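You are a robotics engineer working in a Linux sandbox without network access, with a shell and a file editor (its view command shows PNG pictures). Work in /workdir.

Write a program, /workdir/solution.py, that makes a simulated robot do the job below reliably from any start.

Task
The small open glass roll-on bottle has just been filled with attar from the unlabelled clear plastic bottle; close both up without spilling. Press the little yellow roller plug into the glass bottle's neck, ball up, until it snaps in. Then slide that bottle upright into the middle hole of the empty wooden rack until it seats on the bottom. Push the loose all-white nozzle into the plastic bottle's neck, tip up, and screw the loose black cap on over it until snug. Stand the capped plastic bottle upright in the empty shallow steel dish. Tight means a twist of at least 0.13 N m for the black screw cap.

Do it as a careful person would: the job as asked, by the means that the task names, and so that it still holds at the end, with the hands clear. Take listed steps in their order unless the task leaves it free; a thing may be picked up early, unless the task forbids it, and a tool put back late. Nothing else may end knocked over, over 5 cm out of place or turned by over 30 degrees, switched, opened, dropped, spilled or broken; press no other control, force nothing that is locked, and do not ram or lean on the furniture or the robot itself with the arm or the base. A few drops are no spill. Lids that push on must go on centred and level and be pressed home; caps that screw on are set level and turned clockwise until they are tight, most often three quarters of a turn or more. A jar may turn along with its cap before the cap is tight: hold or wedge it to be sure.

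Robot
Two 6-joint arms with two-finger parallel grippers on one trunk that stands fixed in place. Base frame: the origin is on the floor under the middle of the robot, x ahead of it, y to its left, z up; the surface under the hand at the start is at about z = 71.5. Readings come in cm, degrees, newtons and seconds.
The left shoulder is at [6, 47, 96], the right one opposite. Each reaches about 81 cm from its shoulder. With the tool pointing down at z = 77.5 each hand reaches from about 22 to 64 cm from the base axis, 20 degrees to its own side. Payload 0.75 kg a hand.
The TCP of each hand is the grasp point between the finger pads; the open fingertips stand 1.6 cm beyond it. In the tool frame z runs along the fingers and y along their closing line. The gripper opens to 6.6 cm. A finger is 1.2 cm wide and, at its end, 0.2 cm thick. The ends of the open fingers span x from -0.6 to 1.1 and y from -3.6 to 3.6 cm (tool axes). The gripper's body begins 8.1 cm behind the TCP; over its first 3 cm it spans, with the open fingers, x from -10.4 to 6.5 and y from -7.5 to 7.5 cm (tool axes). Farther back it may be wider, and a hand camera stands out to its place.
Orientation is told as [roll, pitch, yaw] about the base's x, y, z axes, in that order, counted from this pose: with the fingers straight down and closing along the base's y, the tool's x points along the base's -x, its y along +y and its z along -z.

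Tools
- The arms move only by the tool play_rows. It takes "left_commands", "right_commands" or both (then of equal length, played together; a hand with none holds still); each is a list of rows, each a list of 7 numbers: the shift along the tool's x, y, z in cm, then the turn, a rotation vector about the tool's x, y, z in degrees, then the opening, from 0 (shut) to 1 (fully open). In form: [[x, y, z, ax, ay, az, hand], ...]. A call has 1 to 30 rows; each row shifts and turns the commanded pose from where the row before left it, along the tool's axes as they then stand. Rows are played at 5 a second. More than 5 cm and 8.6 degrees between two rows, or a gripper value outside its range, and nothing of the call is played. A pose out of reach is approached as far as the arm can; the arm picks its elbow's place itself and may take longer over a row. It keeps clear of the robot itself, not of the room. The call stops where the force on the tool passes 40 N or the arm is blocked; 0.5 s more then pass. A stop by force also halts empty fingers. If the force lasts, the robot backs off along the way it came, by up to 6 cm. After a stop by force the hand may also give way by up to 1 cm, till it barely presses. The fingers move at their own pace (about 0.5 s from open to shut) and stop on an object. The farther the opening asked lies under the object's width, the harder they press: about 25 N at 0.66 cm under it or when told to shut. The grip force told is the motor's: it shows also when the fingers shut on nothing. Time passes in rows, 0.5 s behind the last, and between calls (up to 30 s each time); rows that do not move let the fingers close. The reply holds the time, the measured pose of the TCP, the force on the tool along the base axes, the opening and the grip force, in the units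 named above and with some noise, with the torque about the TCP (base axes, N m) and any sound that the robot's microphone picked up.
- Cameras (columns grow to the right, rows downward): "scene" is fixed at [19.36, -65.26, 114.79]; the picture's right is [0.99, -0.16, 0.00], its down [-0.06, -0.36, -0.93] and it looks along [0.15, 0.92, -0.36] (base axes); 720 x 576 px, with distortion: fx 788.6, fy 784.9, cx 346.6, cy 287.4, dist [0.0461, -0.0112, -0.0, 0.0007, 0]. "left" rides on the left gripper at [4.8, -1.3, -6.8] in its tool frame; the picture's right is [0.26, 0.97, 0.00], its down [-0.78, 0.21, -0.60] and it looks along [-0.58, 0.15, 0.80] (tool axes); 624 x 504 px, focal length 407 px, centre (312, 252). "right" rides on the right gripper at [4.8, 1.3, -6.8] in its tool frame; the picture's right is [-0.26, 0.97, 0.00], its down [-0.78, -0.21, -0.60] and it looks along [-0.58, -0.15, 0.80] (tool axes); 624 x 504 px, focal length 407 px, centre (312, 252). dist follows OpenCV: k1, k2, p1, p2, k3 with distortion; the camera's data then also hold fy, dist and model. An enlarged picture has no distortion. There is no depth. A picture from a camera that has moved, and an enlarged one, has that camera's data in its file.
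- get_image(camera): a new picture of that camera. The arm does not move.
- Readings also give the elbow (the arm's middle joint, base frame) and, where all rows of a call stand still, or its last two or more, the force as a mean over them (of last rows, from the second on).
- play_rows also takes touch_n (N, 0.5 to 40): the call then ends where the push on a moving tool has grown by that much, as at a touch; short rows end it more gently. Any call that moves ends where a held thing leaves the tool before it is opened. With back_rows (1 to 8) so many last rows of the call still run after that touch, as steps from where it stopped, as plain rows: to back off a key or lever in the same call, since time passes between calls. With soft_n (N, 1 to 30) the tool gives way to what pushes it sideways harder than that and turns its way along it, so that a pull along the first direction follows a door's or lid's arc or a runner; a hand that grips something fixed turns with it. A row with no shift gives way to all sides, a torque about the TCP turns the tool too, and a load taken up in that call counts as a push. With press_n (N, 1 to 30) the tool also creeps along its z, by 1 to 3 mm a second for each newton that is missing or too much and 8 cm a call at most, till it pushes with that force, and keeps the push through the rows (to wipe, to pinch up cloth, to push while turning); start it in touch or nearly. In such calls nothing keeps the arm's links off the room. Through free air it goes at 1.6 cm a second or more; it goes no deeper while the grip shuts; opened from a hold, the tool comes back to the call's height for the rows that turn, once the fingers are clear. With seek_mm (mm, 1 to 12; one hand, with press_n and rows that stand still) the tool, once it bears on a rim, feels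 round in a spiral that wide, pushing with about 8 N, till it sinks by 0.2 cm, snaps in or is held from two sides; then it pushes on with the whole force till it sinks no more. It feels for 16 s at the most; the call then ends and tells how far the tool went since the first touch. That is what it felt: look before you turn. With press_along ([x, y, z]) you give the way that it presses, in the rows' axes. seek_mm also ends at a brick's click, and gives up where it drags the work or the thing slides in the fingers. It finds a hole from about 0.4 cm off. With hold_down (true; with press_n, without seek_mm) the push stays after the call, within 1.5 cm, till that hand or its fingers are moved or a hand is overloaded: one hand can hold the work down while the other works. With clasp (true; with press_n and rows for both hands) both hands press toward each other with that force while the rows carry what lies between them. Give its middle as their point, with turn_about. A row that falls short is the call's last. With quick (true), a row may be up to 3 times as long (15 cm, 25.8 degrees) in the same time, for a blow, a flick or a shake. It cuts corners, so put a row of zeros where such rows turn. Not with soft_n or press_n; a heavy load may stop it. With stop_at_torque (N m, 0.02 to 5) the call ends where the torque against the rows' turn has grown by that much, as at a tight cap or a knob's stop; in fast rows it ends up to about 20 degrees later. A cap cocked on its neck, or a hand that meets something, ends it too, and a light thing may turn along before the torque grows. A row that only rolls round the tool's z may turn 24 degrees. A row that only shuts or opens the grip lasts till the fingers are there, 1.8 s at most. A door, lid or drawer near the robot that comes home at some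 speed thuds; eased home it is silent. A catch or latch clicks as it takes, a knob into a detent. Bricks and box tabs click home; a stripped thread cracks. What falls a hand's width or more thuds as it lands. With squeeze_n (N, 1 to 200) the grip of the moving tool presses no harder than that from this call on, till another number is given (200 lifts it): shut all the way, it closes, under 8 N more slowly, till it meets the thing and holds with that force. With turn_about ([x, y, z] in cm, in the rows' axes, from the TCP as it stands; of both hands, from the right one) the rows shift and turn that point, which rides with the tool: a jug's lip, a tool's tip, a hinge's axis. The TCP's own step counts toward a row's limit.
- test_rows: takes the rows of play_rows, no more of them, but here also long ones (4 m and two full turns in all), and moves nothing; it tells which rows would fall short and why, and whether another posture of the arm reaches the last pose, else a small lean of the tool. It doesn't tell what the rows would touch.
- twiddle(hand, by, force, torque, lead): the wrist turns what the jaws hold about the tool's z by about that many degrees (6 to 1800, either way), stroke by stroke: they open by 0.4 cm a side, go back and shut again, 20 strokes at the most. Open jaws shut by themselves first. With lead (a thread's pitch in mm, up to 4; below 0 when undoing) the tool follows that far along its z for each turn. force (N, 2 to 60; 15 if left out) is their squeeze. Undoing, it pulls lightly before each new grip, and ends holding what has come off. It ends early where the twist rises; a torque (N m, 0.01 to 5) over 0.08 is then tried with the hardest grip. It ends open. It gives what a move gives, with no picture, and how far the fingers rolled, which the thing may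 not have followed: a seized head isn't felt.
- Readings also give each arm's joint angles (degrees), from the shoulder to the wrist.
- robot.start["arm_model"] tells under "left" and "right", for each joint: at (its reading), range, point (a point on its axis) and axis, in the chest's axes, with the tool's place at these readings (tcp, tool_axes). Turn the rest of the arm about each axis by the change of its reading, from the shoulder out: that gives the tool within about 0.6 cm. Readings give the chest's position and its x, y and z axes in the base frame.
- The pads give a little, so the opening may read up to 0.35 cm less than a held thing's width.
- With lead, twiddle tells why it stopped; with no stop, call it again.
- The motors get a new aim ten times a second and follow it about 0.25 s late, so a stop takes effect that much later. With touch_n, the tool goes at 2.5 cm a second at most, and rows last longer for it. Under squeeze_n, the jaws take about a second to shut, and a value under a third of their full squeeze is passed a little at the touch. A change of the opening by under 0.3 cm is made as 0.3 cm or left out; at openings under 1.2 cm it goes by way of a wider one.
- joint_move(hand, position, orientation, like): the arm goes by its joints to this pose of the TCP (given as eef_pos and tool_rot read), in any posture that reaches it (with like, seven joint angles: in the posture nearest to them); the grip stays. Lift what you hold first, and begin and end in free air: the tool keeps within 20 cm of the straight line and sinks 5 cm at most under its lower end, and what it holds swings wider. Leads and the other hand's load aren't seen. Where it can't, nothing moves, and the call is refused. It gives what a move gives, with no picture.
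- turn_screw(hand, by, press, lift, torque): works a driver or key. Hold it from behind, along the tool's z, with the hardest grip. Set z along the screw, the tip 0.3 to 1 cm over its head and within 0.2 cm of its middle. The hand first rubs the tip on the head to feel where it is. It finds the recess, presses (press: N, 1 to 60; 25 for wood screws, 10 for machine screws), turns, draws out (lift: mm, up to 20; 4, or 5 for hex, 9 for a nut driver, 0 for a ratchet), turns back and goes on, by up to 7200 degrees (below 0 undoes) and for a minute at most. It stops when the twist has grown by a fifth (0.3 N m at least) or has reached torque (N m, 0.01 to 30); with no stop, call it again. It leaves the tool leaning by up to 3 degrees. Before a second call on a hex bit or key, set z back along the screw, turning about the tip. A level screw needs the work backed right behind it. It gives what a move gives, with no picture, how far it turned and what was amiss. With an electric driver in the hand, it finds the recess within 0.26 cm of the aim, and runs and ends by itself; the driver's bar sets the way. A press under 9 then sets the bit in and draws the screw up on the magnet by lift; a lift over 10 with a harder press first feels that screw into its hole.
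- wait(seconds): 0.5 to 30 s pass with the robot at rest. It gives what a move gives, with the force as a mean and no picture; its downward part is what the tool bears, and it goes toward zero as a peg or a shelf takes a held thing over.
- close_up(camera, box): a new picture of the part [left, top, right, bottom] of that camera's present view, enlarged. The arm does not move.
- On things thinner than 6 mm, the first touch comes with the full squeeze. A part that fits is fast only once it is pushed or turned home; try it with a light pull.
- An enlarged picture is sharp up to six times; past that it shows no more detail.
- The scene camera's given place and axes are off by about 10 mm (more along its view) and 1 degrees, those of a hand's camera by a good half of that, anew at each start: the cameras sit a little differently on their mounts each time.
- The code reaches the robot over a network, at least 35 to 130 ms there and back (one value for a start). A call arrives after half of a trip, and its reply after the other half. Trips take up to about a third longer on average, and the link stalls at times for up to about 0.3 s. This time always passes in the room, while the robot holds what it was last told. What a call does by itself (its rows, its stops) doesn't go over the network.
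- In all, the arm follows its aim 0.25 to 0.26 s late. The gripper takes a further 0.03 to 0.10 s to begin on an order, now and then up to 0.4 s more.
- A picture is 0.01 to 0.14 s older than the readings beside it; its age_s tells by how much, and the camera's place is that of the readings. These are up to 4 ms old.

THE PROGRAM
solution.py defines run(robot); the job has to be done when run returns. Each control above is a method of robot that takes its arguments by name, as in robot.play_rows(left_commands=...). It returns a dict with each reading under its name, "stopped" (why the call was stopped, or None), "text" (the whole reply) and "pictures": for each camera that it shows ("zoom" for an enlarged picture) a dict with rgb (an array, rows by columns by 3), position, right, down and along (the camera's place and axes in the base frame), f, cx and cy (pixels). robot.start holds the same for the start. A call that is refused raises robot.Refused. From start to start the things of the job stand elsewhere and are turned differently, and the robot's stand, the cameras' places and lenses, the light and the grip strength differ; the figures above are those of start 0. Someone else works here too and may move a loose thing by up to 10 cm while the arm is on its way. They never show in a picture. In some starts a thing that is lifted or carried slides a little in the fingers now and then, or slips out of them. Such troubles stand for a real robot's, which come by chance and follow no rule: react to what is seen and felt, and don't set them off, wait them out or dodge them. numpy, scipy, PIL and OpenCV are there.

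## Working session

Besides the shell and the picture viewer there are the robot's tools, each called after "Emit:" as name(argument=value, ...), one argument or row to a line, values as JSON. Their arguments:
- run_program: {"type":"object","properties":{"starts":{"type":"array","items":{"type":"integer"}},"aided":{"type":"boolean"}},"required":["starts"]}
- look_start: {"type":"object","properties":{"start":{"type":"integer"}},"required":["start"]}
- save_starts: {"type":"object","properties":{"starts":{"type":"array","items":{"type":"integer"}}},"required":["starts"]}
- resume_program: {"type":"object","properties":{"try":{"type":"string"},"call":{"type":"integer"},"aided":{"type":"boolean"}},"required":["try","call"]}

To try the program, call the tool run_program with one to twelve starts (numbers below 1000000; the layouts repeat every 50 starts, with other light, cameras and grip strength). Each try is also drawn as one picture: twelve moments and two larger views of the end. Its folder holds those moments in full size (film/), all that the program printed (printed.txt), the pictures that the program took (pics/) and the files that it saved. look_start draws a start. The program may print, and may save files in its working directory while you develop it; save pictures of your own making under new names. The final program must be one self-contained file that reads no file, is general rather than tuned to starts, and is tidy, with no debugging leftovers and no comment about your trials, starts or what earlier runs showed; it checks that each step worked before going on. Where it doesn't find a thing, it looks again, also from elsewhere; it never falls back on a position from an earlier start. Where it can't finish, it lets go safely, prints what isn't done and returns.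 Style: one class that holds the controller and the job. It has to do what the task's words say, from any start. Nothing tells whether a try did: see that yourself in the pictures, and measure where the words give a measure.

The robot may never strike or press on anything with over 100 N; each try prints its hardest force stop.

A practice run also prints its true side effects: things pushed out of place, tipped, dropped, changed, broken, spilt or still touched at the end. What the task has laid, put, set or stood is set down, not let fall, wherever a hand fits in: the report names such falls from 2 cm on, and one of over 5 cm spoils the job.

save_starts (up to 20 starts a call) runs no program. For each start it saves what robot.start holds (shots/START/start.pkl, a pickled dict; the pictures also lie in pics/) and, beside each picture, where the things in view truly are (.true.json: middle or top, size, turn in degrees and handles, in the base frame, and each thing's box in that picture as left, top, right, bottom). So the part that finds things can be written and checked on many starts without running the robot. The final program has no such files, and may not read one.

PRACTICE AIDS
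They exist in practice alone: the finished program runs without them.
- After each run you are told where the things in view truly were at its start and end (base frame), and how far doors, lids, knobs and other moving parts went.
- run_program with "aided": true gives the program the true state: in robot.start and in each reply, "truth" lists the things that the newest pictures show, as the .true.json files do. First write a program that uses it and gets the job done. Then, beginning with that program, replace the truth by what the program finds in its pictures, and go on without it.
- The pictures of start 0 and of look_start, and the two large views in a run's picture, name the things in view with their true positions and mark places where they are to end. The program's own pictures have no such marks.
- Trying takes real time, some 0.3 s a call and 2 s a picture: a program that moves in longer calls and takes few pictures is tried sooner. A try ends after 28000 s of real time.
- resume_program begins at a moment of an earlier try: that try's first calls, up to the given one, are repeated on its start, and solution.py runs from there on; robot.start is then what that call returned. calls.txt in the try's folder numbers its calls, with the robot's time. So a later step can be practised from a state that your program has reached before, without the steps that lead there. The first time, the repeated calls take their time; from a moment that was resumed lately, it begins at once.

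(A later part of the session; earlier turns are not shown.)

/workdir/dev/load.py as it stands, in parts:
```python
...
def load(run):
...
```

Emit:
run_program(
  starts=[1201,1205,1207,1213,1221,1223,1227,1230,1233,1236,1243,1248],
  aided=false,
)

```text
start 1201: the program ran to its end; ended at 548 s after 428 calls; force stops 0; side effects: none; picture: runs/073_start1201/film.png
truly, at the start (base frame, cm): roller plug middle [43.0, 6.0, 72.3], turned -90.0 degrees; roll-on bottle middle [30.8, 6.5, 74.8], turned 54.0 degrees; third rack hole top [53.0, 6.0, 72.3], turned -90.0 degrees; plain plastic bottle middle [32.1, -10.5, 76.1], turned 99.0 degrees; steel drip dish middle [49.2, -13.9, 72.4], turned -8.0 degrees; white nozzle middle [38.0, 10.0, 72.6], turned -90.0 degrees; black screw cap middle [38.0, -16.0, 72.8], turned -90.0 degrees; bottle rack middle [53.0, 6.0, 73.0], turned -90.0 degrees
truly, at the end (base frame, cm): roller plug middle [53.0, 6.0, 78.9], turned -8.0 degrees; roll-on bottle middle [53.0, 6.0, 75.6], turned 85.0 degrees; third rack hole top [53.0, 6.0, 72.3], turned -90.0 degrees; plain plastic bottle middle [49.1, -14.0, 76.5], turned -124.0 degrees; steel drip dish middle [49.2, -13.9, 72.4], turned -8.0 degrees; tester card middle [36.0, -55.0, 71.5], turned -90.0 degrees; black screw cap middle [49.1, -14.0, 81.2], turned 112.0 degrees; small glass beaker middle [59.0, -33.0, 74.4], turned -90.0 degrees; sponge middle [61.0, -44.5, 72.8]; kitchen scale tare button middle [54.9, -66.0, 73.4], slid to -0.0 (shut 0.0, open 0.2); felt pen middle [56.4, 21.1, 71.9], turned 8.0 degrees
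truly, parts that move: syringe plunger slides from 0 (shut) to 58 (open) mm: -0 at the start, -0 to -0 on the way, -0 at the end; kitchen scale tare button slides from 0 (shut) to 2 (open) mm: -0 at the start, -0 to -0 on the way, -0 at the end

start 1205: the program ran to its end; ended at 592 s after 486 calls; force stops 0; side effects: none; picture: runs/073_start1205/film.png
truly, at the start (base frame, cm): roller plug middle [38.0, 11.0, 72.3], turned -90.0 degrees; roll-on bottle middle [34.5, 5.8, 74.8], turned -84.0 degrees; third rack hole top [48.0, 11.0, 72.3], turned -90.0 degrees; plain plastic bottle middle [41.1, -15.8, 76.1], turned -41.0 degrees; steel drip dish middle [44.5, -6.0, 72.4], turned -90.0 degrees; black screw cap middle [33.0, -11.0, 72.8], turned -90.0 degrees; white nozzle middle [33.0, 15.0, 72.6], turned -90.0 degrees; bottle rack middle [48.0, 11.0, 73.0], turned -90.0 degrees; tester card middle [53.0, -14.0, 71.5], turned -95.0 degrees; felt pen middle [51.4, 26.1, 71.9], turned 8.0 degrees; small glass beaker middle [54.0, -28.0, 74.4], turned -90.0 degrees; syringe plunger middle [58.4, 25.4, 72.4], slid to -0.0 (shut 0.0, open 5.8); syringe middle [58.5, 27.2, 72.4], turned -96.0 degrees; small steel funnel middle [64.0, -23.5, 73.5], turned -90.0 degrees; sponge middle [56.0, -39.5, 72.8]; gold cap middle [50.0, 50.2, 73.0], turned -90.0 degrees
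truly, at the end (base frame, cm): roller plug middle [47.9, 11.1, 78.9], turned -16.0 degrees; roll-on bottle middle [47.9, 11.1, 75.6], turned -53.0 degrees; third rack hole top [48.0, 11.0, 72.3], turned -90.0 degrees; plain plastic bottle middle [44.5, -6.2, 76.5], turned 173.0 degrees; steel drip dish middle [44.5, -6.0, 72.4], turned -90.0 degrees; tester card middle [31.0, -50.0, 71.5], turned -90.0 degrees; sponge middle [56.0, -39.5, 72.8]; small glass beaker middle [54.0, -28.0, 74.4], turned -90.0 degrees; kitchen scale tare button middle [49.9, -61.0, 73.4], slid to -0.0 (shut 0.0, open 0.2); felt pen middle [51.4, 26.1, 71.9], turned 8.0 degrees; kitchen scale middle [58.5, -55.5, 72.4], turned -90.0 degrees; black screw cap middle [44.5, -6.2, 81.2], turned 176.0 degrees; syringe middle [58.5, 27.2, 72.4], turned -96.0 degrees; syringe plunger middle [58.4, 25.4, 72.4], slid to -0.0 (shut 0.0, open 5.8); bottle rack middle [48.0, 11.0, 73.0], turned -90.0 degrees
truly, parts that move: syringe plunger slides from 0 (shut) to 58 (open) mm: -0 at the start, -0 to -0 on the way, -0 at the end; kitchen scale tare button slides from 0 (shut) to 2 (open) mm: -0 at the start, -0 to -0 on the way, -0 at the end

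start 1207: the program ran to its end; ended at 715 s after 611 calls; force stops 0; side effects: none; picture: runs/073_start1207/film.png
truly, at the start (base frame, cm): roller plug middle [38.0, 11.0, 72.3], turned -90.0 degrees; roll-on bottle middle [40.8, 2.6, 74.8], turned 118.0 degrees; third rack hole top [48.0, 11.0, 72.3], turned -90.0 degrees; plain plastic bottle middle [25.7, -9.4, 76.1], turned 89.0 degrees; steel drip dish middle [44.5, -6.0, 72.4], turned -90.0 degrees; black screw cap middle [33.0, -11.0, 72.8], turned -90.0 degrees; white nozzle middle [33.0, 15.0, 72.6], turned -90.0 degrees; tester card middle [53.0, -14.0, 71.5], turned -95.0 degrees; small glass beaker middle [54.0, -28.0, 74.4], turned -90.0 degrees; bottle rack middle [48.0, 11.0, 73.0], turned -90.0 degrees; small steel funnel middle [64.0, -23.5, 73.5], turned -90.0 degrees
truly, at the end (base frame, cm): roller plug middle [47.9, 11.2, 78.9], turned 170.0 degrees; roll-on bottle middle [47.9, 11.2, 75.6], turned 24.0 degrees; third rack hole top [48.0, 11.0, 72.3], turned -90.0 degrees; plain plastic bottle middle [44.5, -6.0, 76.5], turned 3.0 degrees; steel drip dish middle [44.5, -6.0, 72.4], turned -90.0 degrees; tester card middle [31.0, -50.0, 71.5], turned -90.0 degrees; sponge middle [56.0, -39.5, 72.8]; small glass beaker middle [54.0, -28.0, 74.4], turned -90.0 degrees; kitchen scale tare button middle [49.9, -61.0, 73.4], slid to -0.0 (shut 0.0, open 0.2); felt pen middle [51.4, 26.1, 71.9], turned 8.0 degrees; kitchen scale middle [58.5, -55.5, 72.4], turned -90.0 degrees; black screw cap middle [44.5, -6.0, 81.2], turned 158.0 degrees; syringe middle [58.5, 27.2, 72.4], turned -96.0 degrees; syringe plunger middle [58.4, 25.4, 72.4], slid to -0.0 (shut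 0.0, open 5.8); bottle rack middle [48.0, 11.0, 73.0], turned -90.0 degrees
truly, parts that move: syringe plunger slides from 0 (shut) to 58 (open) mm: -0 at the start, -0 to -0 on the way, -0 at the end; kitchen scale tare button slides from 0 (shut) to 2 (open) mm: -0 at the start, -0 to -0 on the way, -0 at the end
Trouble: the plastic bottle doesn't come down.

start 1213: the program ran to its end; ended at 759 s after 616 calls; force stops 0; side effects: none; picture: runs/073_start1213/film.png
truly, at the start (base frame, cm): roller plug middle [38.0, 6.0, 72.3], turned -90.0 degrees; roll-on bottle middle [25.8, -4.0, 74.8], turned -179.0 degrees; third rack hole top [48.0, 6.0, 72.3], turned -90.0 degrees; plain plastic bottle middle [34.1, -6.8, 76.1], turned 1.0 degrees; steel drip dish middle [44.3, -16.3, 72.4], turned 175.0 degrees; white nozzle middle [33.0, 10.0, 72.6], turned -90.0 degrees; black screw cap middle [33.0, -16.0, 72.8], turned -90.0 degrees; bottle rack middle [48.0, 6.0, 73.0], turned -90.0 degrees; felt pen middle [51.4, 21.1, 71.9], turned 8.0 degrees; tester card middle [53.0, -19.0, 71.5], turned -95.0 degrees; syringe plunger middle [58.4, 20.4, 72.4], slid to -0.0 (shut 0.0, open 5.8); syringe middle [58.5, 22.2, 72.4], turned -96.0 degrees; small glass beaker middle [54.0, -33.0, 74.4], turned -90.0 degrees
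truly, at the end (base frame, cm): roller plug middle [47.9, 6.0, 78.9], turned -71.0 degrees; roll-on bottle middle [47.9, 6.0, 75.6], turned -103.0 degrees; third rack hole top [48.0, 6.0, 72.3], turned -90.0 degrees; plain plastic bottle middle [43.8, -16.6, 76.5], turned -145.0 degrees; steel drip dish middle [44.3, -16.3, 72.4], turned 175.0 degrees; tester card middle [31.0, -55.0, 71.5], turned -90.0 degrees; black screw cap middle [43.8, -16.6, 81.2], turned 165.0 degrees; white nozzle middle [43.8, -16.6, 81.1], turned 101.0 degrees; small glass beaker middle [54.0, -33.0, 74.4], turned -90.0 degrees; sponge middle [56.0, -44.5, 72.8]; felt pen middle [51.4, 21.1, 71.9], turned 8.0 degrees; tester card middle [53.0, -19.0, 71.5], turned -95.0 degrees; kitchen scale middle [58.5, -60.5, 72.4], turned -90.0 degrees; syringe middle [58.5, 22.2, 72.4], turned -96.0 degrees; small steel funnel middle [64.0, -28.5, 73.5], turned -90.0 degrees; syringe plunger middle [58.4, 20.4, 72.4], slid to -0.0 (shut 0.0, open 5.8)
truly, parts that move: syringe plunger slides from 0 (shut) to 58 (open) mm: -0 at the start, -0 to -0 on the way, -0 at the end; kitchen scale tare button slides from 0 (shut) to 2 (open) mm: -0 at the start, -0 to -0 on the way, -0 at the end
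Trouble: the plastic bottle slipped from the fingers.

start 1221: the program ran to its end; ended at 662 s after 552 calls; force stops 0; side effects: none; picture: runs/073_start1221/film.png
truly, at the start (base frame, cm): roller plug middle [38.0, 11.0, 72.3], turned -90.0 degrees; roll-on bottle middle [29.8, 4.6, 74.8], turned 40.0 degrees; third rack hole top [48.0, 11.0, 72.3], turned -90.0 degrees; plain plastic bottle middle [33.0, -17.7, 76.1], turned 14.0 degrees; steel drip dish middle [44.5, -6.0, 72.4], turned -90.0 degrees; white nozzle middle [33.0, 15.0, 72.6], turned -90.0 degrees; bottle rack middle [48.0, 11.0, 73.0], turned -90.0 degrees; felt pen middle [51.4, 26.1, 71.9], turned 8.0 degrees; black screw cap middle [33.0, -11.0, 72.8], turned -90.0 degrees; syringe plunger middle [58.4, 25.3, 72.4], slid to -0.0 (shut 0.0, open 5.8); syringe middle [58.6, 27.2, 72.4], turned -96.0 degrees; small glass beaker middle [54.0, -28.0, 74.4], turned -90.0 degrees; tester card middle [53.0, -14.0, 71.5], turned -95.0 degrees
truly, at the end (base frame, cm): roller plug middle [47.8, 11.0, 78.9], turned -69.0 degrees; roll-on bottle middle [47.8, 11.0, 75.6], turned 75.0 degrees; third rack hole top [48.0, 11.0, 72.3], turned -90.0 degrees; plain plastic bottle middle [44.5, -6.0, 76.5], turned -98.0 degrees; steel drip dish middle [44.5, -6.0, 72.4], turned -90.0 degrees; tester card middle [31.0, -50.0, 71.5], turned -90.0 degrees; sponge middle [56.0, -39.5, 72.8]; small glass beaker middle [54.0, -28.0, 74.4], turned -90.0 degrees; kitchen scale tare button middle [49.9, -61.0, 73.4], slid to -0.0 (shut 0.0, open 0.2); felt pen middle [51.4, 26.1, 71.9], turned 8.0 degrees; kitchen scale middle [58.5, -55.5, 72.4], turned -90.0 degrees; black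 screw cap middle [44.5, -6.0, 81.3], turned 168.0 degrees; syringe middle [58.6, 27.2, 72.4], turned -96.0 degrees; syringe plunger middle [58.4, 25.3, 72.4], slid to -0.0 (shut 0.0, open 5.8); bottle rack middle [48.0, 11.0, 73.0], turned -90.0 degrees
truly, parts that move: syringe plunger slides from 0 (shut) to 58 (open) mm: -0 at the start, -0 to -0 on the way, -0 at the end; kitchen scale tare button slides from 0 (shut) to 2 (open) mm: -0 at the start, -0 to -0 on the way, -0 at the end
Trouble: the right hand doesn't get into position.

start 1223: the program ran to its end; ended at 527 s after 412 calls; force stops 0; side effects: none; picture: runs/073_start1223/film.png
truly, at the start (base frame, cm): roller plug middle [38.0, 16.0, 72.3], turned -90.0 degrees; roll-on bottle middle [29.5, 11.3, 74.8], turned 102.0 degrees; third rack hole top [48.0, 16.0, 72.3], turned -90.0 degrees; plain plastic bottle middle [30.3, 2.8, 76.1], turned 95.0 degrees; steel drip dish middle [44.5, -1.0, 72.4], turned -90.0 degrees; white nozzle middle [33.0, 20.0, 72.6], turned -90.0 degrees; bottle rack middle [48.0, 16.0, 73.0], turned -90.0 degrees; felt pen middle [51.4, 31.1, 71.9], turned 8.0 degrees; black screw cap middle [33.0, -6.0, 72.8], turned -90.0 degrees; syringe plunger middle [58.4, 30.3, 72.4], slid to -0.0 (shut 0.0, open 5.8); syringe middle [58.6, 32.2, 72.4], turned -96.0 degrees; gold cap middle [50.0, 55.2, 73.0], turned -90.0 degrees; tester card middle [53.0, -9.0, 71.5], turned -95.0 degrees; gold cap middle [52.5, 56.0, 73.0], turned -90.0 degrees; gold cap middle [55.0, 55.2, 73.0], turned -90.0 degrees; steel cap dish middle [52.5, 56.0, 72.3], turned -90.0 degrees
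truly, at the end (base frame, cm): roller plug middle [47.7, 16.1, 78.9], turned -75.0 degrees; roll-on bottle middle [47.7, 16.1, 75.6], turned 127.0 degrees; third rack hole top [47.9, 16.0, 72.3], turned -90.0 degrees; plain plastic bottle middle [44.5, -1.2, 76.5], turned -37.0 degrees; steel drip dish middle [44.5, -1.0, 72.4], turned -90.0 degrees; tester card middle [31.0, -45.0, 71.5], turned -90.0 degrees; kitchen scale tare button middle [49.9, -56.0, 73.4], slid to -0.0 (shut 0.0, open 0.2); felt pen middle [51.4, 31.1, 71.9], turned 8.0 degrees; sponge middle [56.0, -34.5, 72.8]; small glass beaker middle [54.0, -23.0, 74.4], turned -90.0 degrees; kitchen scale middle [58.5, -50.5, 72.4], turned -90.0 degrees; syringe middle [58.6, 32.2, 72.4], turned -96.0 degrees; bottle rack middle [47.9, 16.0, 73.0], turned -90.0 degrees; syringe plunger middle [58.4, 30.3, 72.4], slid to -0.0 (shut 0.0, open 5.8)
truly, parts that move: syringe plunger slides from 0 (shut) to 58 (open) mm: -0 at the start, -0 to -0 on the way, -0 at the end; kitchen scale tare button slides from 0 (shut) to 2 (open) mm: -0 at the start, -0 to -0 on the way, -0 at the end

start 1227: the program ran to its end; ended at 555 s after 446 calls; force stops 0; side effects: none; picture: runs/073_start1227/film.png
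truly, at the start (base frame, cm): roller plug middle [43.0, 11.0, 72.3], turned -90.0 degrees; roll-on bottle middle [26.2, 5.9, 74.8], turned 92.0 degrees; third rack hole top [53.0, 11.0, 72.3], turned -90.0 degrees; plain plastic bottle middle [36.4, -0.9, 76.1], turned -155.0 degrees; steel drip dish middle [49.1, -6.2, 72.4], turned 87.0 degrees; black screw cap middle [38.0, -11.0, 72.8], turned -90.0 degrees; white nozzle middle [38.0, 15.0, 72.6], turned -90.0 degrees; tester card middle [58.0, -14.0, 71.5], turned -95.0 degrees; bottle rack middle [53.0, 11.0, 73.0], turned -90.0 degrees; small glass beaker middle [59.0, -28.0, 74.4], turned -90.0 degrees; felt pen middle [56.4, 26.1, 71.9], turned 8.0 degrees
truly, at the end (base frame, cm): roller plug middle [52.8, 11.0, 78.9], turned 18.0 degrees; roll-on bottle middle [52.8, 11.0, 75.6], turned 174.0 degrees; third rack hole top [52.9, 11.0, 72.3], turned -90.0 degrees; plain plastic bottle middle [49.2, -6.2, 76.5], turned 140.0 degrees; steel drip dish middle [49.1, -6.2, 72.4], turned 87.0 degrees; tester card middle [36.0, -50.0, 71.5], turned -90.0 degrees; kitchen scale tare button middle [54.9, -61.0, 73.4], slid to -0.0 (shut 0.0, open 0.2); small glass beaker middle [59.0, -28.0, 74.4], turned -90.0 degrees; sponge middle [61.0, -39.5, 72.8]; felt pen middle [56.4, 26.1, 71.9], turned 8.0 degrees; black screw cap middle [49.2, -6.2, 81.2], turned 170.0 degrees
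truly, parts that move: syringe plunger slides from 0 (shut) to 58 (open) mm: -0 at the start, -0 to -0 on the way, -0 at the end; kitchen scale tare button slides from 0 (shut) to 2 (open) mm: -0 at the start, -0 to -0 on the way, -0 at the end

start 1230: the program ran to its end; ended at 505 s after 420 calls; force stops 0; side effects: none; picture: runs/073_start1230/film.png
truly, at the start (base frame, cm): roller plug middle [38.0, 16.0, 72.3], turned -90.0 degrees; roll-on bottle middle [35.0, 13.2, 74.8], turned 87.0 degrees; third rack hole top [48.0, 16.0, 72.3], turned -90.0 degrees; plain plastic bottle middle [30.7, 4.6, 76.1], turned -16.0 degrees; steel drip dish middle [43.5, -4.8, 72.4], turned -8.0 degrees; black screw cap middle [33.0, -6.0, 72.8], turned -90.0 degrees; tester card middle [53.0, -9.0, 71.5], turned -95.0 degrees; small glass beaker middle [54.0, -23.0, 74.4], turned -90.0 degrees; felt pen middle [51.4, 31.1, 71.9], turned 8.0 degrees; white nozzle middle [33.0, 20.0, 72.6], turned -90.0 degrees; bottle rack middle [48.0, 16.0, 73.0], turned -90.0 degrees; syringe plunger middle [58.4, 30.4, 72.4], slid to -0.0 (shut 0.0, open 5.8); syringe middle [58.5, 32.2, 72.4], turned -96.0 degrees; gold cap middle [50.0, 55.2, 73.0], turned -90.0 degrees; small steel funnel middle [64.0, -18.5, 73.5], turned -90.0 degrees; gold cap middle [52.5, 56.0, 73.0], turned -90.0 degrees
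truly, at the end (base frame, cm): roller plug middle [47.8, 16.2, 78.9], turned 23.0 degrees; roll-on bottle middle [47.8, 16.2, 75.6], turned 116.0 degrees; third rack hole top [48.0, 16.0, 72.3], turned -90.0 degrees; plain plastic bottle middle [43.2, -4.9, 76.5], turned -167.0 degrees; steel drip dish middle [43.5, -4.8, 72.4], turned -8.0 degrees; tester card middle [31.0, -45.0, 71.5], turned -90.0 degrees; kitchen scale tare button middle [49.9, -56.0, 73.4], slid to -0.0 (shut 0.0, open 0.2); felt pen middle [51.4, 31.1, 71.9], turned 8.0 degrees; sponge middle [56.0, -34.5, 72.8]; small glass beaker middle [54.0, -23.0, 74.4], turned -90.0 degrees; kitchen scale middle [58.5, -50.5, 72.4], turned -90.0 degrees; syringe middle [58.5, 32.2, 72.4], turned -96.0 degrees; bottle rack middle [48.0, 16.0, 73.0], turned -90.0 degrees; syringe plunger middle [58.4, 30.4, 72.4], slid to -0.0 (shut 0.0, open 5.8); black screw cap middle [43.2, -4.9, 81.2], turned 146.0 degrees
truly, parts that move: syringe plunger slides from 0 (shut) to 58 (open) mm: -0 at the start, -0 to -0 on the way, -0 at the end; kitchen scale tare button slides from 0 (shut) to 2 (open) mm: -0 at the start, -0 to -0 on the way, -0 at the end

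start 1233: the program ran to its end; ended at 520 s after 421 calls; force stops 0; side effects: none; picture: runs/073_start1233/film.png
truly, at the start (base frame, cm): roller plug middle [38.0, 11.0, 72.3], turned -90.0 degrees; roll-on bottle middle [33.5, 6.3, 74.8], turned -122.0 degrees; third rack hole top [48.0, 11.0, 72.3], turned -90.0 degrees; plain plastic bottle middle [25.6, 3.4, 76.1], turned 54.0 degrees; steel drip dish middle [44.5, -6.0, 72.4], turned -90.0 degrees; black screw cap middle [33.0, -11.0, 72.8], turned -90.0 degrees; white nozzle middle [33.0, 15.0, 72.6], turned -90.0 degrees; bottle rack middle [48.0, 11.0, 73.0], turned -90.0 degrees; tester card middle [53.0, -14.0, 71.5], turned -95.0 degrees; felt pen middle [51.4, 26.1, 71.9], turned 8.0 degrees; small glass beaker middle [54.0, -28.0, 74.4], turned -90.0 degrees; syringe plunger middle [58.4, 25.4, 72.4], slid to -0.0 (shut 0.0, open 5.8); syringe middle [58.5, 27.2, 72.4], turned -96.0 degrees; small steel funnel middle [64.0, -23.5, 73.5], turned -90.0 degrees
truly, at the end (base frame, cm): roller plug middle [47.9, 11.2, 78.9], turned -123.0 degrees; roll-on bottle middle [47.9, 11.2, 75.6], turned -102.0 degrees; third rack hole top [47.9, 11.1, 72.3], turned -90.0 degrees; plain plastic bottle middle [44.5, -5.9, 76.5], turned -132.0 degrees; steel drip dish middle [44.5, -6.0, 72.4], turned -90.0 degrees; tester card middle [31.0, -50.0, 71.5], turned -90.0 degrees; felt pen middle [51.4, 26.1, 71.9], turned 8.0 degrees; kitchen scale tare button middle [49.9, -61.0, 73.4], slid to -0.0 (shut 0.0, open 0.2); sponge middle [56.0, -39.5, 72.8]; small glass beaker middle [54.0, -28.0, 74.4], turned -90.0 degrees; syringe middle [58.5, 27.2, 72.4], turned -96.0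 degrees; kitchen scale middle [58.5, -55.5, 72.4], turned -90.0 degrees; syringe plunger middle [58.4, 25.4, 72.4], slid to -0.0 (shut 0.0, open 5.8); black screw cap middle [44.5, -5.9, 81.2], turned 161.0 degrees; bottle rack middle [47.9, 11.1, 73.0], turned -90.0 degrees
truly, parts that move: syringe plunger slides from 0 (shut) to 58 (open) mm: -0 at the start, -0 to -0 on the way, -0 at the end; kitchen scale tare button slides from 0 (shut) to 2 (open) mm: -0 at the start, -0 to -0 on the way, -0 at the end

start 1236: the program ran to its end; ended at 561 s after 449 calls; force stops 0; side effects: none; picture: runs/073_start1236/film.png
truly, at the start (base frame, cm): roller plug middle [38.0, 11.0, 72.3], turned -90.0 degrees; roll-on bottle middle [35.2, 5.9, 74.8], turned -125.0 degrees; third rack hole top [48.0, 11.0, 72.3], turned -90.0 degrees; plain plastic bottle middle [22.8, 1.1, 76.1], turned 116.0 degrees; steel drip dish middle [43.9, -16.7, 72.4], turned -4.0 degrees; black screw cap middle [33.0, -11.0, 72.8], turned -90.0 degrees; white nozzle middle [33.0, 15.0, 72.6], turned -90.0 degrees; bottle rack middle [48.0, 11.0, 73.0], turned -90.0 degrees; felt pen middle [51.4, 26.1, 71.9], turned 8.0 degrees; tester card middle [53.0, -14.0, 71.5], turned -95.0 degrees; syringe plunger middle [58.4, 25.3, 72.4], slid to -0.0 (shut 0.0, open 5.8); syringe middle [58.6, 27.2, 72.4], turned -96.0 degrees; small glass beaker middle [54.0, -28.0, 74.4], turned -90.0 degrees
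truly, at the end (base frame, cm): roller plug middle [47.9, 11.0, 78.9], turned -144.0 degrees; roll-on bottle middle [47.9, 11.0, 75.6], turned 128.0 degrees; third rack hole top [48.0, 11.0, 72.3], turned -90.0 degrees; plain plastic bottle middle [43.8, -16.8, 76.5], turned 76.0 degrees; steel drip dish middle [43.9, -16.7, 72.4], turned -4.0 degrees; tester card middle [31.0, -50.0, 71.5], turned -90.0 degrees; black screw cap middle [43.8, -16.8, 81.2], turned 157.0 degrees; white nozzle middle [43.8, -16.8, 81.1], turned 107.0 degrees; sponge middle [56.0, -39.5, 72.8]; small glass beaker middle [54.0, -28.0, 74.4], turned -90.0 degrees; kitchen scale tare button middle [49.9, -61.0, 73.4], slid to -0.0 (shut 0.0, open 0.2); felt pen middle [51.4, 26.1, 71.9], turned 8.0 degrees; kitchen scale middle [58.5, -55.5, 72.4], turned -90.0 degrees; bottle rack middle [48.0, 11.0, 73.0], turned -90.0 degrees
truly, parts that move: syringe plunger slides from 0 (shut) to 58 (open) mm: -0 at the start, -0 to -0 on the way, -0 at the end; kitchen scale tare button slides from 0 (shut) to 2 (open) mm: -0 at the start, -0 to -0 on the way, -0 at the end

start 1243: the program ran to its end; ended at 519 s after 445 calls; force stops 0; side effects: none; picture: runs/073_start1243/film.png
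truly, at the start (base frame, cm): roller plug middle [38.0, 11.0, 72.3], turned -90.0 degrees; roll-on bottle middle [25.5, 5.6, 74.8], turned 156.0 degrees; third rack hole top [48.0, 11.0, 72.3], turned -90.0 degrees; plain plastic bottle middle [25.2, -4.1, 76.1], turned -94.0 degrees; steel drip dish middle [44.5, -6.0, 72.4], turned -90.0 degrees; black screw cap middle [33.0, -11.0, 72.8], turned -90.0 degrees; white nozzle middle [33.0, 15.0, 72.6], turned -90.0 degrees; tester card middle [53.0, -14.0, 71.5], turned -95.0 degrees; bottle rack middle [48.0, 11.0, 73.0], turned -90.0 degrees; small glass beaker middle [54.0, -28.0, 74.4], turned -90.0 degrees; felt pen middle [51.4, 26.1, 71.9], turned 8.0 degrees; small steel funnel middle [64.0, -23.5, 73.5], turned -90.0 degrees; syringe plunger middle [58.4, 25.3, 72.4], slid to -0.0 (shut 0.0, open 5.8); syringe middle [58.6, 27.2, 72.4], turned -96.0 degrees
truly, at the end (base frame, cm): roller plug middle [48.2, 10.8, 78.9], turned 170.0 degrees; roll-on bottle middle [48.2, 10.8, 75.6], turned 29.0 degrees; third rack hole top [48.0, 11.0, 72.3], turned -90.0 degrees; plain plastic bottle middle [44.4, -6.1, 76.5], turned 160.0 degrees; steel drip dish middle [44.5, -6.0, 72.4], turned -90.0 degrees; tester card middle [31.0, -50.0, 71.5], turned -90.0 degrees; sponge middle [56.0, -39.5, 72.8]; kitchen scale tare button middle [49.9, -61.0, 73.4], slid to -0.0 (shut 0.0, open 0.2); small glass beaker middle [54.0, -28.0, 74.4], turned -90.0 degrees; felt pen middle [51.4, 26.1, 71.9], turned 8.0 degrees; kitchen scale middle [58.5, -55.5, 72.4], turned -90.0 degrees; black screw cap middle [44.4, -6.1, 81.2], turned 160.0 degrees; syringe middle [58.6, 27.2, 72.4], turned -96.0 degrees; syringe plunger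 middle [58.4, 25.3, 72.4], slid to -0.0 (shut 0.0, open 5.8); bottle rack middle [48.0, 11.0, 73.0], turned -90.0 degrees
truly, parts that move: syringe plunger slides from 0 (shut) to 58 (open) mm: -0 at the start, -0 to -0 on the way, -0 at the end; atomiser button slides from 0 (shut) to 6 (open) mm: -0 at the start, -0 to -0 on the way, -0 at the end; kitchen scale tare button slides from 0 (shut) to 2 (open) mm: -0 at the start, -0 to -0 on the way, -0 at the end

start 1248: the program ran to its end; ended at 747 s after 537 calls; force stops 0; side effects: vial/roller was not pressed home; picture: runs/073_start1248/film.png
truly, at the start (base frame, cm): roller plug middle [38.0, 16.0, 72.3], turned -90.0 degrees; roll-on bottle middle [28.9, 5.9, 74.8], turned 3.0 degrees; third rack hole top [48.0, 16.0, 72.3], turned -90.0 degrees; plain plastic bottle middle [23.6, -1.9, 76.1], turned -132.0 degrees; steel drip dish middle [44.5, -1.0, 72.4], turned -90.0 degrees; black screw cap middle [33.0, -6.0, 72.8], turned -90.0 degrees; white nozzle middle [33.0, 20.0, 72.6], turned -90.0 degrees; tester card middle [53.0, -9.0, 71.5], turned -95.0 degrees; small glass beaker middle [54.0, -23.0, 74.4], turned -90.0 degrees; bottle rack middle [48.0, 16.0, 73.0], turned -90.0 degrees; felt pen middle [51.4, 31.1, 71.9], turned 8.0 degrees; small steel funnel middle [64.0, -18.5, 73.5], turned -90.0 degrees
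truly, at the end (base frame, cm): roller plug middle [43.8, 16.0, 72.1], turned -164.0 degrees; roll-on bottle middle [28.9, 5.9, 74.8], turned 3.0 degrees; third rack hole top [48.0, 16.0, 72.3], turned -90.0 degrees; plain plastic bottle middle [23.6, -1.9, 76.1], turned -132.0 degrees; steel drip dish middle [44.5, -1.0, 72.4], turned -90.0 degrees; tester card middle [31.0, -45.0, 71.5], turned -90.0 degrees; white nozzle middle [33.0, 20.0, 72.6], turned -90.0 degrees; kitchen scale tare button middle [49.9, -56.0, 73.4], slid to -0.0 (shut 0.0, open 0.2); felt pen middle [51.4, 31.1, 71.9], turned 8.0 degrees; sponge middle [56.0, -34.5, 72.8]; small glass beaker middle [54.0, -23.0, 74.4], turned -90.0 degrees; syringe middle [58.5, 32.2, 72.4], turned -96.0 degrees; kitchen scale middle [58.5, -50.5, 72.4], turned -90.0 degrees; syringe plunger middle [58.4, 30.4, 72.4], slid to -0.0 (shut 0.0, open 5.8); bottle rack middle [48.0, 16.0, 73.0], turned -90.0 degrees; black screw cap middle [33.0, -6.0, 72.8], turned -90.0 degrees
truly, parts that move: syringe plunger slides from 0 (shut) to 58 (open) mm: -0 at the start, -0 to -0 on the way, -0 at the end; kitchen scale tare button slides from 0 (shut) to 2 (open) mm: -0 at the start, -0 to -0 on the way, -0 at the end
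Trouble: the plug slipped from the fingers.
Trouble: the plug can't be stood up.
Trouble: the plug can't be stood up.
Trouble: the plug can't be stood up.
Trouble: the plug can't be stood up.
Not done: pressing the roller plug in, racking the glass bottle, pressing the nozzle in, screwing the cap on, tightening the cap, standing the bottle in the dish.
```

```bash
cd /workdir; sed -n 95,135p runs/073_start1248/calls.txt | awk '{printf "%s:%s:%s ", $1,$2,substr($4,1,4)} END{print ""}'; ls runs/073_start1248/film; cat dev/ends.py; python3 dev/ends.py 073
```

```text
95:117.5:play 96:118.3:join 97:119.4:wait 98:119.5:get_ 99:121.0:play 100:121.8:join 101:122.9:wait 102:123.0:get_ 103:135.0:play 104:135.8:join 105:136.8:play 106:137.8:wait 107:137.9:clos 108:139.9:play 109:141.0:wait 110:141.0:clos 111:141.8:play 112:142.8:play 113:143.6:play 114:144.3:play 115:145.4:wait 116:145.5:clos 117:146.3:play 118:147.2:play 119:148.3:wait 120:149.1:play 121:151.1:play 122:152.9:play 123:155.3:play 124:156.3:play 125:157.3:play 126:158.3:play 127:159.1:play 128:162.2:play 129:163.0:join 130:163.8:play 131:167.0:play 132:167.8:join 133:168.8:wait 134:168.9:get_ 135:171.1:play 
00_0s.png
01_37s.png
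02_62s.png
03_97s.png
04_121s.png
05_177s.png
06_223s.png
07_325s.png
08_403s.png
09_560s.png
10_667s.png
11_747s.png
# contact sheet of a batch's last moments: crop of the last film picture + the program's last look at the capped bottle
import sys,glob
from PIL import Image,ImageDraw
runs=sorted(glob.glob('/workdir/runs/%s_*'%sys.argv[1]));W,H=480,300
sheet=Image.new('RGB',(W*3,H*((len(runs)+2)//3)))
for i,d in enumerate(runs):
    im=Image.open(sorted(glob.glob(d+'/film/*.png'))[-1]).convert('RGB');w,h=im.size
    a=im.crop((int(.58*w),int(.42*h),w,h)).resize((270,300),Image.LANCZOS)
    z=sorted(glob.glob(d+'/pics/*_zoom.png'))[-2];b=Image.open(z).convert('RGB').resize((210,170))
    x,y=W*(i%3),H*(i//3);sheet.paste(a,(x,y));sheet.paste(b,(x+270,y));ImageDraw.Draw(sheet).text((x+275,y+180),d.split('_')[-1],fill='yellow')
sheet.save('/workdir/m1.png')
```

View /workdir/runs/073_start1248/film.png

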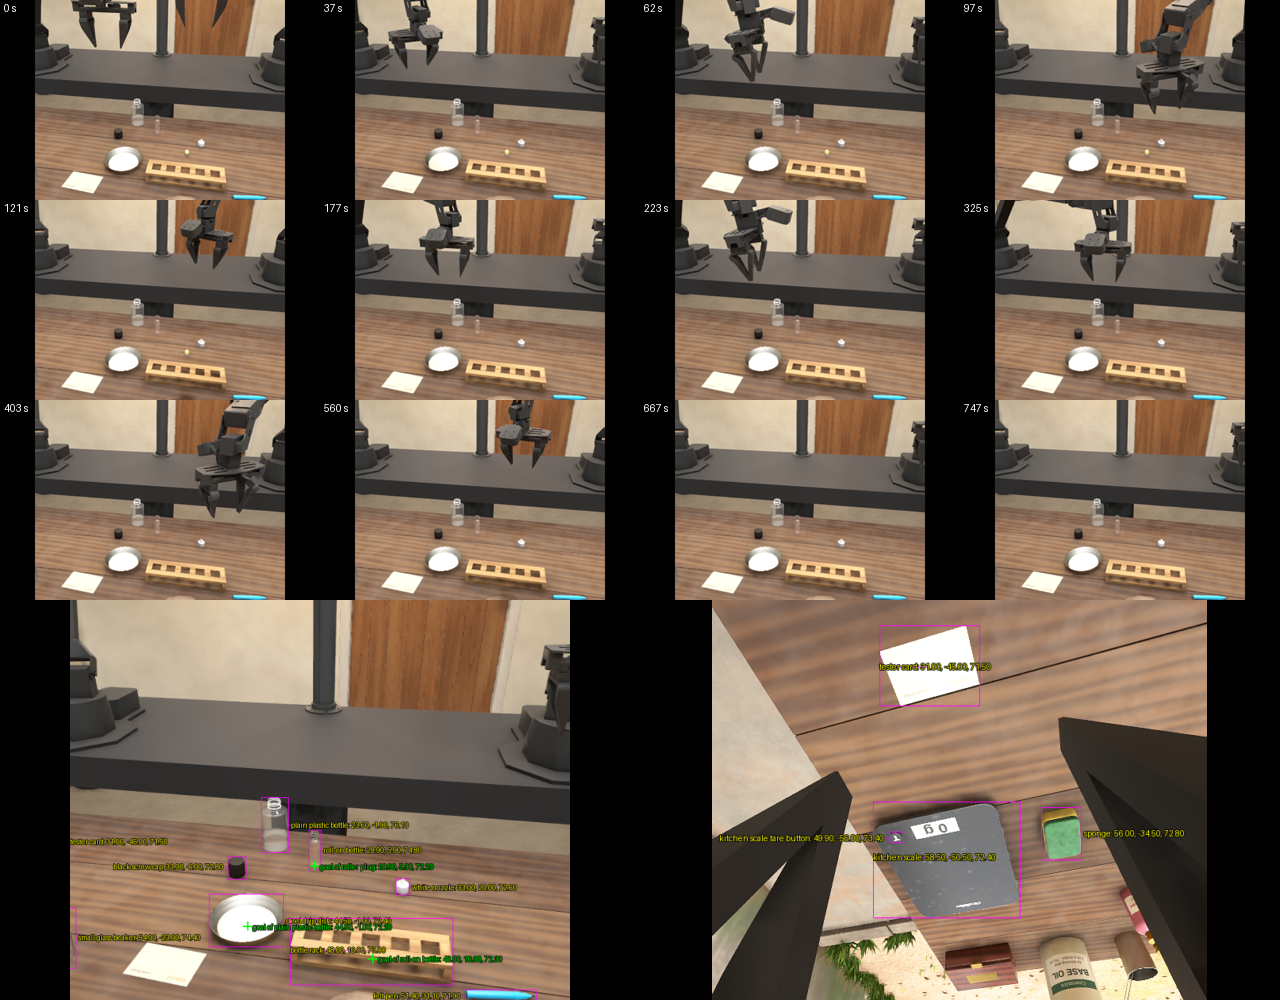

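```bash
cd /workdir; ls runs/073_start1248/pics | grep png | tr '\n' ' ' | cut -c1-900; echo; sed -n 75,200p src/p2_vision.py | grep -n "def " ; python3 - <<'EOF'
import pickle,glob,json
f=sorted(glob.glob('/workdir/shots/*/pics/*.true.json'))[0]
for t in json.load(open(f)) if isinstance(json.load(open(f)),list) else json.load(open(f)).get('things',[]):
    if any(k in t['name'] for k in ('rack','plug','dish')): print(t)
EOF
grep -n -A12 "^def pillars\|^def lying\|^def lay\|^def upright" src/p2_vision.py
```

```text
000_left.png 000_right.png 000_scene.png 008_right.png 013_right.png 018_right.png 022_right.png 027_right.png 032_right.png 037_right.png 042_right.png 046_right.png 051_right.png 056_right.png 060_right.png 065_right.png 074_left.png 078_left.png 083_left.png 088_left.png 093_left.png 098_left.png 103_left.png 108_left.png 113_left.png 117_left.png 122_left.png 128_zoom.png 131_zoom.png 138_zoom.png 159_right.png 163_right.png 168_right.png 172_right.png 177_right.png 181_right.png 186_right.png 190_right.png 194_right.png 199_right.png 203_right.png 207_right.png 212_right.png 219_left.png 224_left.png 228_left.png 232_left.png 237_left.png 241_left.png 245_left.png 250_left.png 254_left.png 258_left.png 263_left.png 271_right.png 275_right.png 280_right.png 284_right.png 288_right.png 292_right.png 297_right.png 301_right.png 305_right.png 309_right.png 314_right.png 318_right.png 32

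8:def upright(thing):
12:def lying(part, axis):
21:def lay(part, foot, axis):
29:def pillars(thing):
35:def holes(rack):
45:def make_view(arm, picture, opening):
54:def refresh(view):
65:def finger_corners(view, side, errors):
70:def hide(mask, corners, margin):
76:def cover(view, things):
84:def pixels(view, points):
89:def trace_back(view, pixel, z):
94:def sample(image, places):
98:def channel(view, name, blur, window=np.s_[:, :]):
113:def ring_outline(view, rings, foot):
121:def hole_outline(rack, middle, yaw):
{'name': 'roller plug', 'centre': [43.0, 11.0, 72.3], 'size': [1.2, 1.2, 1.6], 'yaw': -90.0, 'tilt': 0, 'foot_top_z': [71.5, 73.1], 'box': [60, 3, 80, 20]}
{'name': 'third rack hole', 'top': [53.0, 11.0, 72.3], 'size': [2.2, 2.2], 'yaw': -90.0}
{'name': 'steel drip dish', 'centre': [49.5, -6.0, 72.4], 'size': [10.0, 10.0, 1.7], 'yaw': -90.0, 'tilt': 0, 'foot_top_z': [71.5, 73.2]}
{'name': 'bottle rack', 'centre': [53.0, 11.0, 73.0], 'size': [19.2, 5.2, 3.1], 'yaw': -90.0, 'tilt': 0, 'foot_top_z': [71.5, 74.6], 'box': [0, 84, 192, 183]}
82:def upright(thing):
83-    return thing.axis[2] > 0.9
84-
85-
86:def lying(part, axis):
87-    """The rims of a part's cylinders when it rests with its axis so, and its middle, from the table under that."""
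88-    across = rotation(UP * heading(axis)) @ rotation([0, np.arccos(np.clip(axis[2], -1, 1)), 0])
89-    rims = np.array([np.vstack([radius * CIRCLE + UP * (height - height_of(part) / 2) for height in ends])
90-                     for radius, *ends, _ in part.looks]) @ across.T
91-    middle = -UP * rims[..., 2].min()
92-    return rims + middle, middle
93-
94-
95:def lay(part, foot, axis):
96-    """Note how a part rests on the table. One that has fallen over is gripped round its middle."""
97-    part.foot, part.axis = foot, axis
98-    part.grip, part.width = SHAPES[part.name]["grip"], SHAPES[part.name]["width"]
99-    if not upright(part):
100-        part.grip, part.width = max(lying(part, axis)[1][2] - 0.25, 0.45), 2 * max(part.profile)[0] - 0.2
101-
102-
103:def pillars(thing):
104-    """A thing as upright cylinders: x, y and z of the top, and the radius."""
105-    return np.array([np.r_[thing.foot + rotation(UP * thing.yaw) @ [along, 0, height], radius]
106-                     for along in thing.spread for radius, height in thing.profile])
107-
108-
109-def holes(rack):
110-    return np.array([rack.foot + rotation(UP * rack.yaw) @ [along, 0, height_of(rack)] for along in rack.spread])
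111-
112-
113-# ---------------------------------------------------------------- pictures
114-
115-CELL = 0.2
```

View /workdir/m1.png

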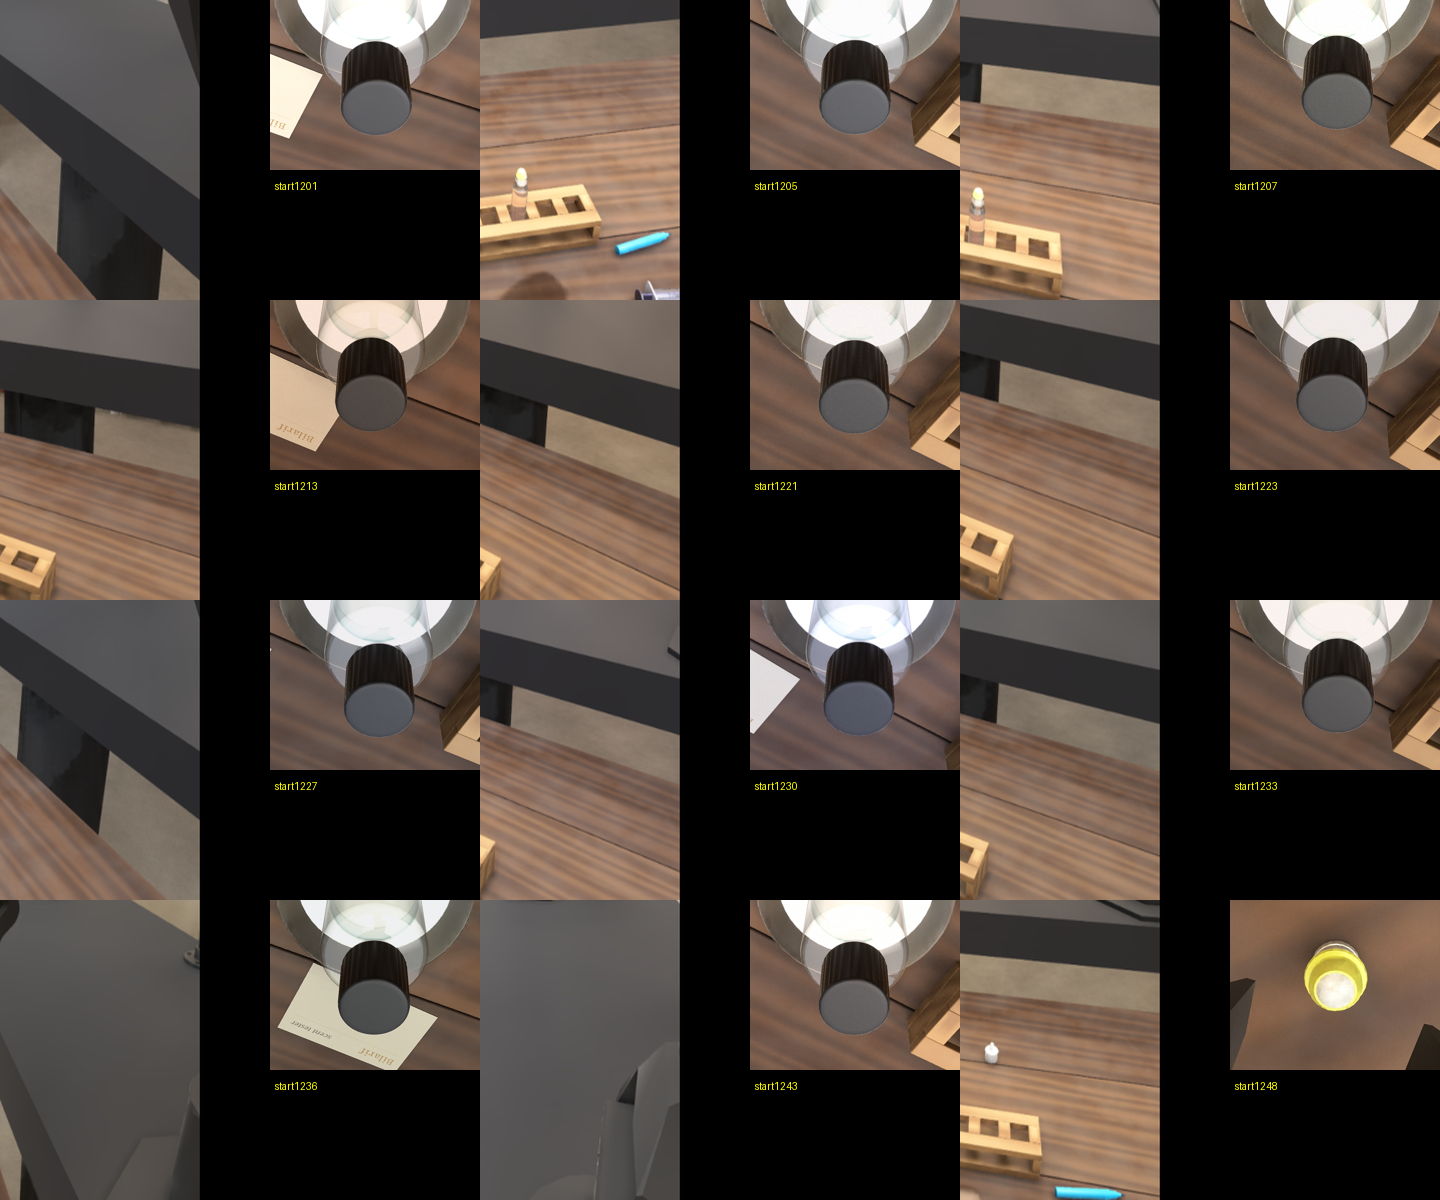

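```bash
cd /workdir; cat dev/plan.py; cat dev/ed.py; grep -n -A22 "^def posture\|^def at_ease" src/p1_geometry.py | head -60
```

```text
from load import *
import json
L=json.load(open('/workdir/layouts.json'));D=pickle.load(open('/workdir/runs/038_start209/log.pkl','rb'))
def sh(A): return '%d/%d'%(yaw_of(A)/DEG,round(lean_of(A)/DEG))
class Mock(AttarJob):
    def pick(s,arm,t,A,tip=TIP):
        arm.load=t;s.out.append('%s:%s%s'%(arm.name[0].upper(),t.name[:3],'' if abs(lean_of(A))<.01 else '^%d'%round(lean_of(A)/DEG)));arm.hold=TIP+A.T@(-UP*t.grip);arm.joints=posture(arm,t.foot,A,arm.hold)
    def haul(s,arm,g,A,above=1.2):
        s.out[-1]+='>(%d,%d)'%(g[0],g[1]);arm.load.foot=g.copy()
    def set_down(s,arm,f,A,l=0): arm.load.foot=f.copy();arm.load=None
    def inspect(s,*a): pass
    def check_hold(s,*a): pass
    def press_in(s,arm,part,bottle):
        assert s.stance(arm,part,part.foot) is not None and s.takes(arm,bottle,bottle.foot,part) is not None
        s.out.append('%s[%s]'%(arm.name[0].upper(),part.name[:3]));s.join(bottle,part)
for k in (sys.argv[1:] or L):
    j=Mock(SimpleNamespace(start=D['start']));j.out=[];t0=time.time()
    for n in NM: getattr(j,n).foot=over(L[k][n],0)
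    j.rack.yaw=np.pi/2;j.edge=j.rack.foot[0]-30;j.back=j.rack.foot[0]+4.5
    try:
        j.plug_glass();a,A=j.fetch(j.glass,j.rack);j.set_down(a,j.rack.foot+UP*.8,A);j.fit_nozzle()
        a=j.ready(j.cap);b=j.plastic;j.bring(b,lambda f:j.can_steady(b,f) and apart(a.shoulder,f)<REACH);j.out.append(a.name[0].upper()+'[cap]');j.join(b,j.cap)
        j.bring(b,lambda f:j.can_steady(b,f));j.fetch(b,j.dish)
    except Trouble as e: j.out.append('TROUBLE %s'%e)
    print(k,' '.join(j.out),'%.0fs'%(time.time()-t0))
def sub(p,*pairs):
    p='/workdir/'+p;s=open(p).read()
    for a,b in pairs:
        assert s.count(a)==1,(p,a,s.count(a));s=s.replace(a,b)
    open(p,'w').write(s)
def cut(p,a,b,new):
    p='/workdir/'+p;s=open(p).read();i=s.index(a);j=s.index(b,i) if b else len(s);open(p,'w').write(s[:i]+new+s[j:])
168:def posture(arm, point, axes, tip):
169-    """Joint readings for a pose, with the elbow up as at the start and the wrist bent as the fingers point."""
170-    joints, was, now = arm.zero.copy(), bearing(arm, arm.tcp), bearing(arm, point)
171-    joints[0] += (now - was) * np.sign(arm.spindles[0, 2])
172-    joints[5] += (wrap(yaw_of(axes) - now) - wrap(yaw_of(arm.axes) - was)) * np.sign(arm.spindles[5, 2])
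173-    joints[4] *= 1 if axes[2, 2] < -0.5 else -0.7
174-    return solve(arm, point, axes, joints, tip)[0]
175-
176-
177:def at_ease(arm, joints, margin):
178-    """Whether the joints are this far from their ends, and the wrist twice as far from straight."""
179-    return np.abs(joints[:, None] - arm.limits).min() > margin and abs(joints[4]) > 2 * margin and all(
180-        (arm.limits[:, 0] < joints) & (joints < arm.limits[:, 1]))
181-
182-
183-def line(arm, joints, point, axes, tip, pace, margin=4 * DEG):
184-    """Joint readings that take the tip straight to a pose, so many cm a step; None if the arm can't."""
185-    start, start_axes = tool_pose(arm, joints, tip)
186-    yaws = [bearing(arm, p) + wrap(yaw_of(a) - bearing(arm, p)) for p, a in ((start, start_axes), (point, axes))]
187-    first, last = (rotation(-UP * yaw) @ a for yaw, a in zip(yaws, (start_axes, axes)))
188-    lean = rotation_vector(last @ first.T)
189-    swing = np.hypot(np.linalg.norm(lean), yaws[1] - yaws[0])
190-    count, path = int(max(np.linalg.norm(point - start) / pace, swing / (7 * DEG))) + 1, [joints]
191-    for share in np.arange(1, count + 1) / count:
192-        turn = rotation(UP * np.interp(share, [0, 1], yaws)) @ rotation(lean * share) @ first
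193-        joints, miss = solve(arm, start + (point - start) * share, turn, joints, tip)
194-        if miss > 0.5 or not at_ease(arm, joints, margin) and at_ease(arm, path[0], margin):
195-            return None
196-        path.append(joints)
197-    return np.array(path)
```

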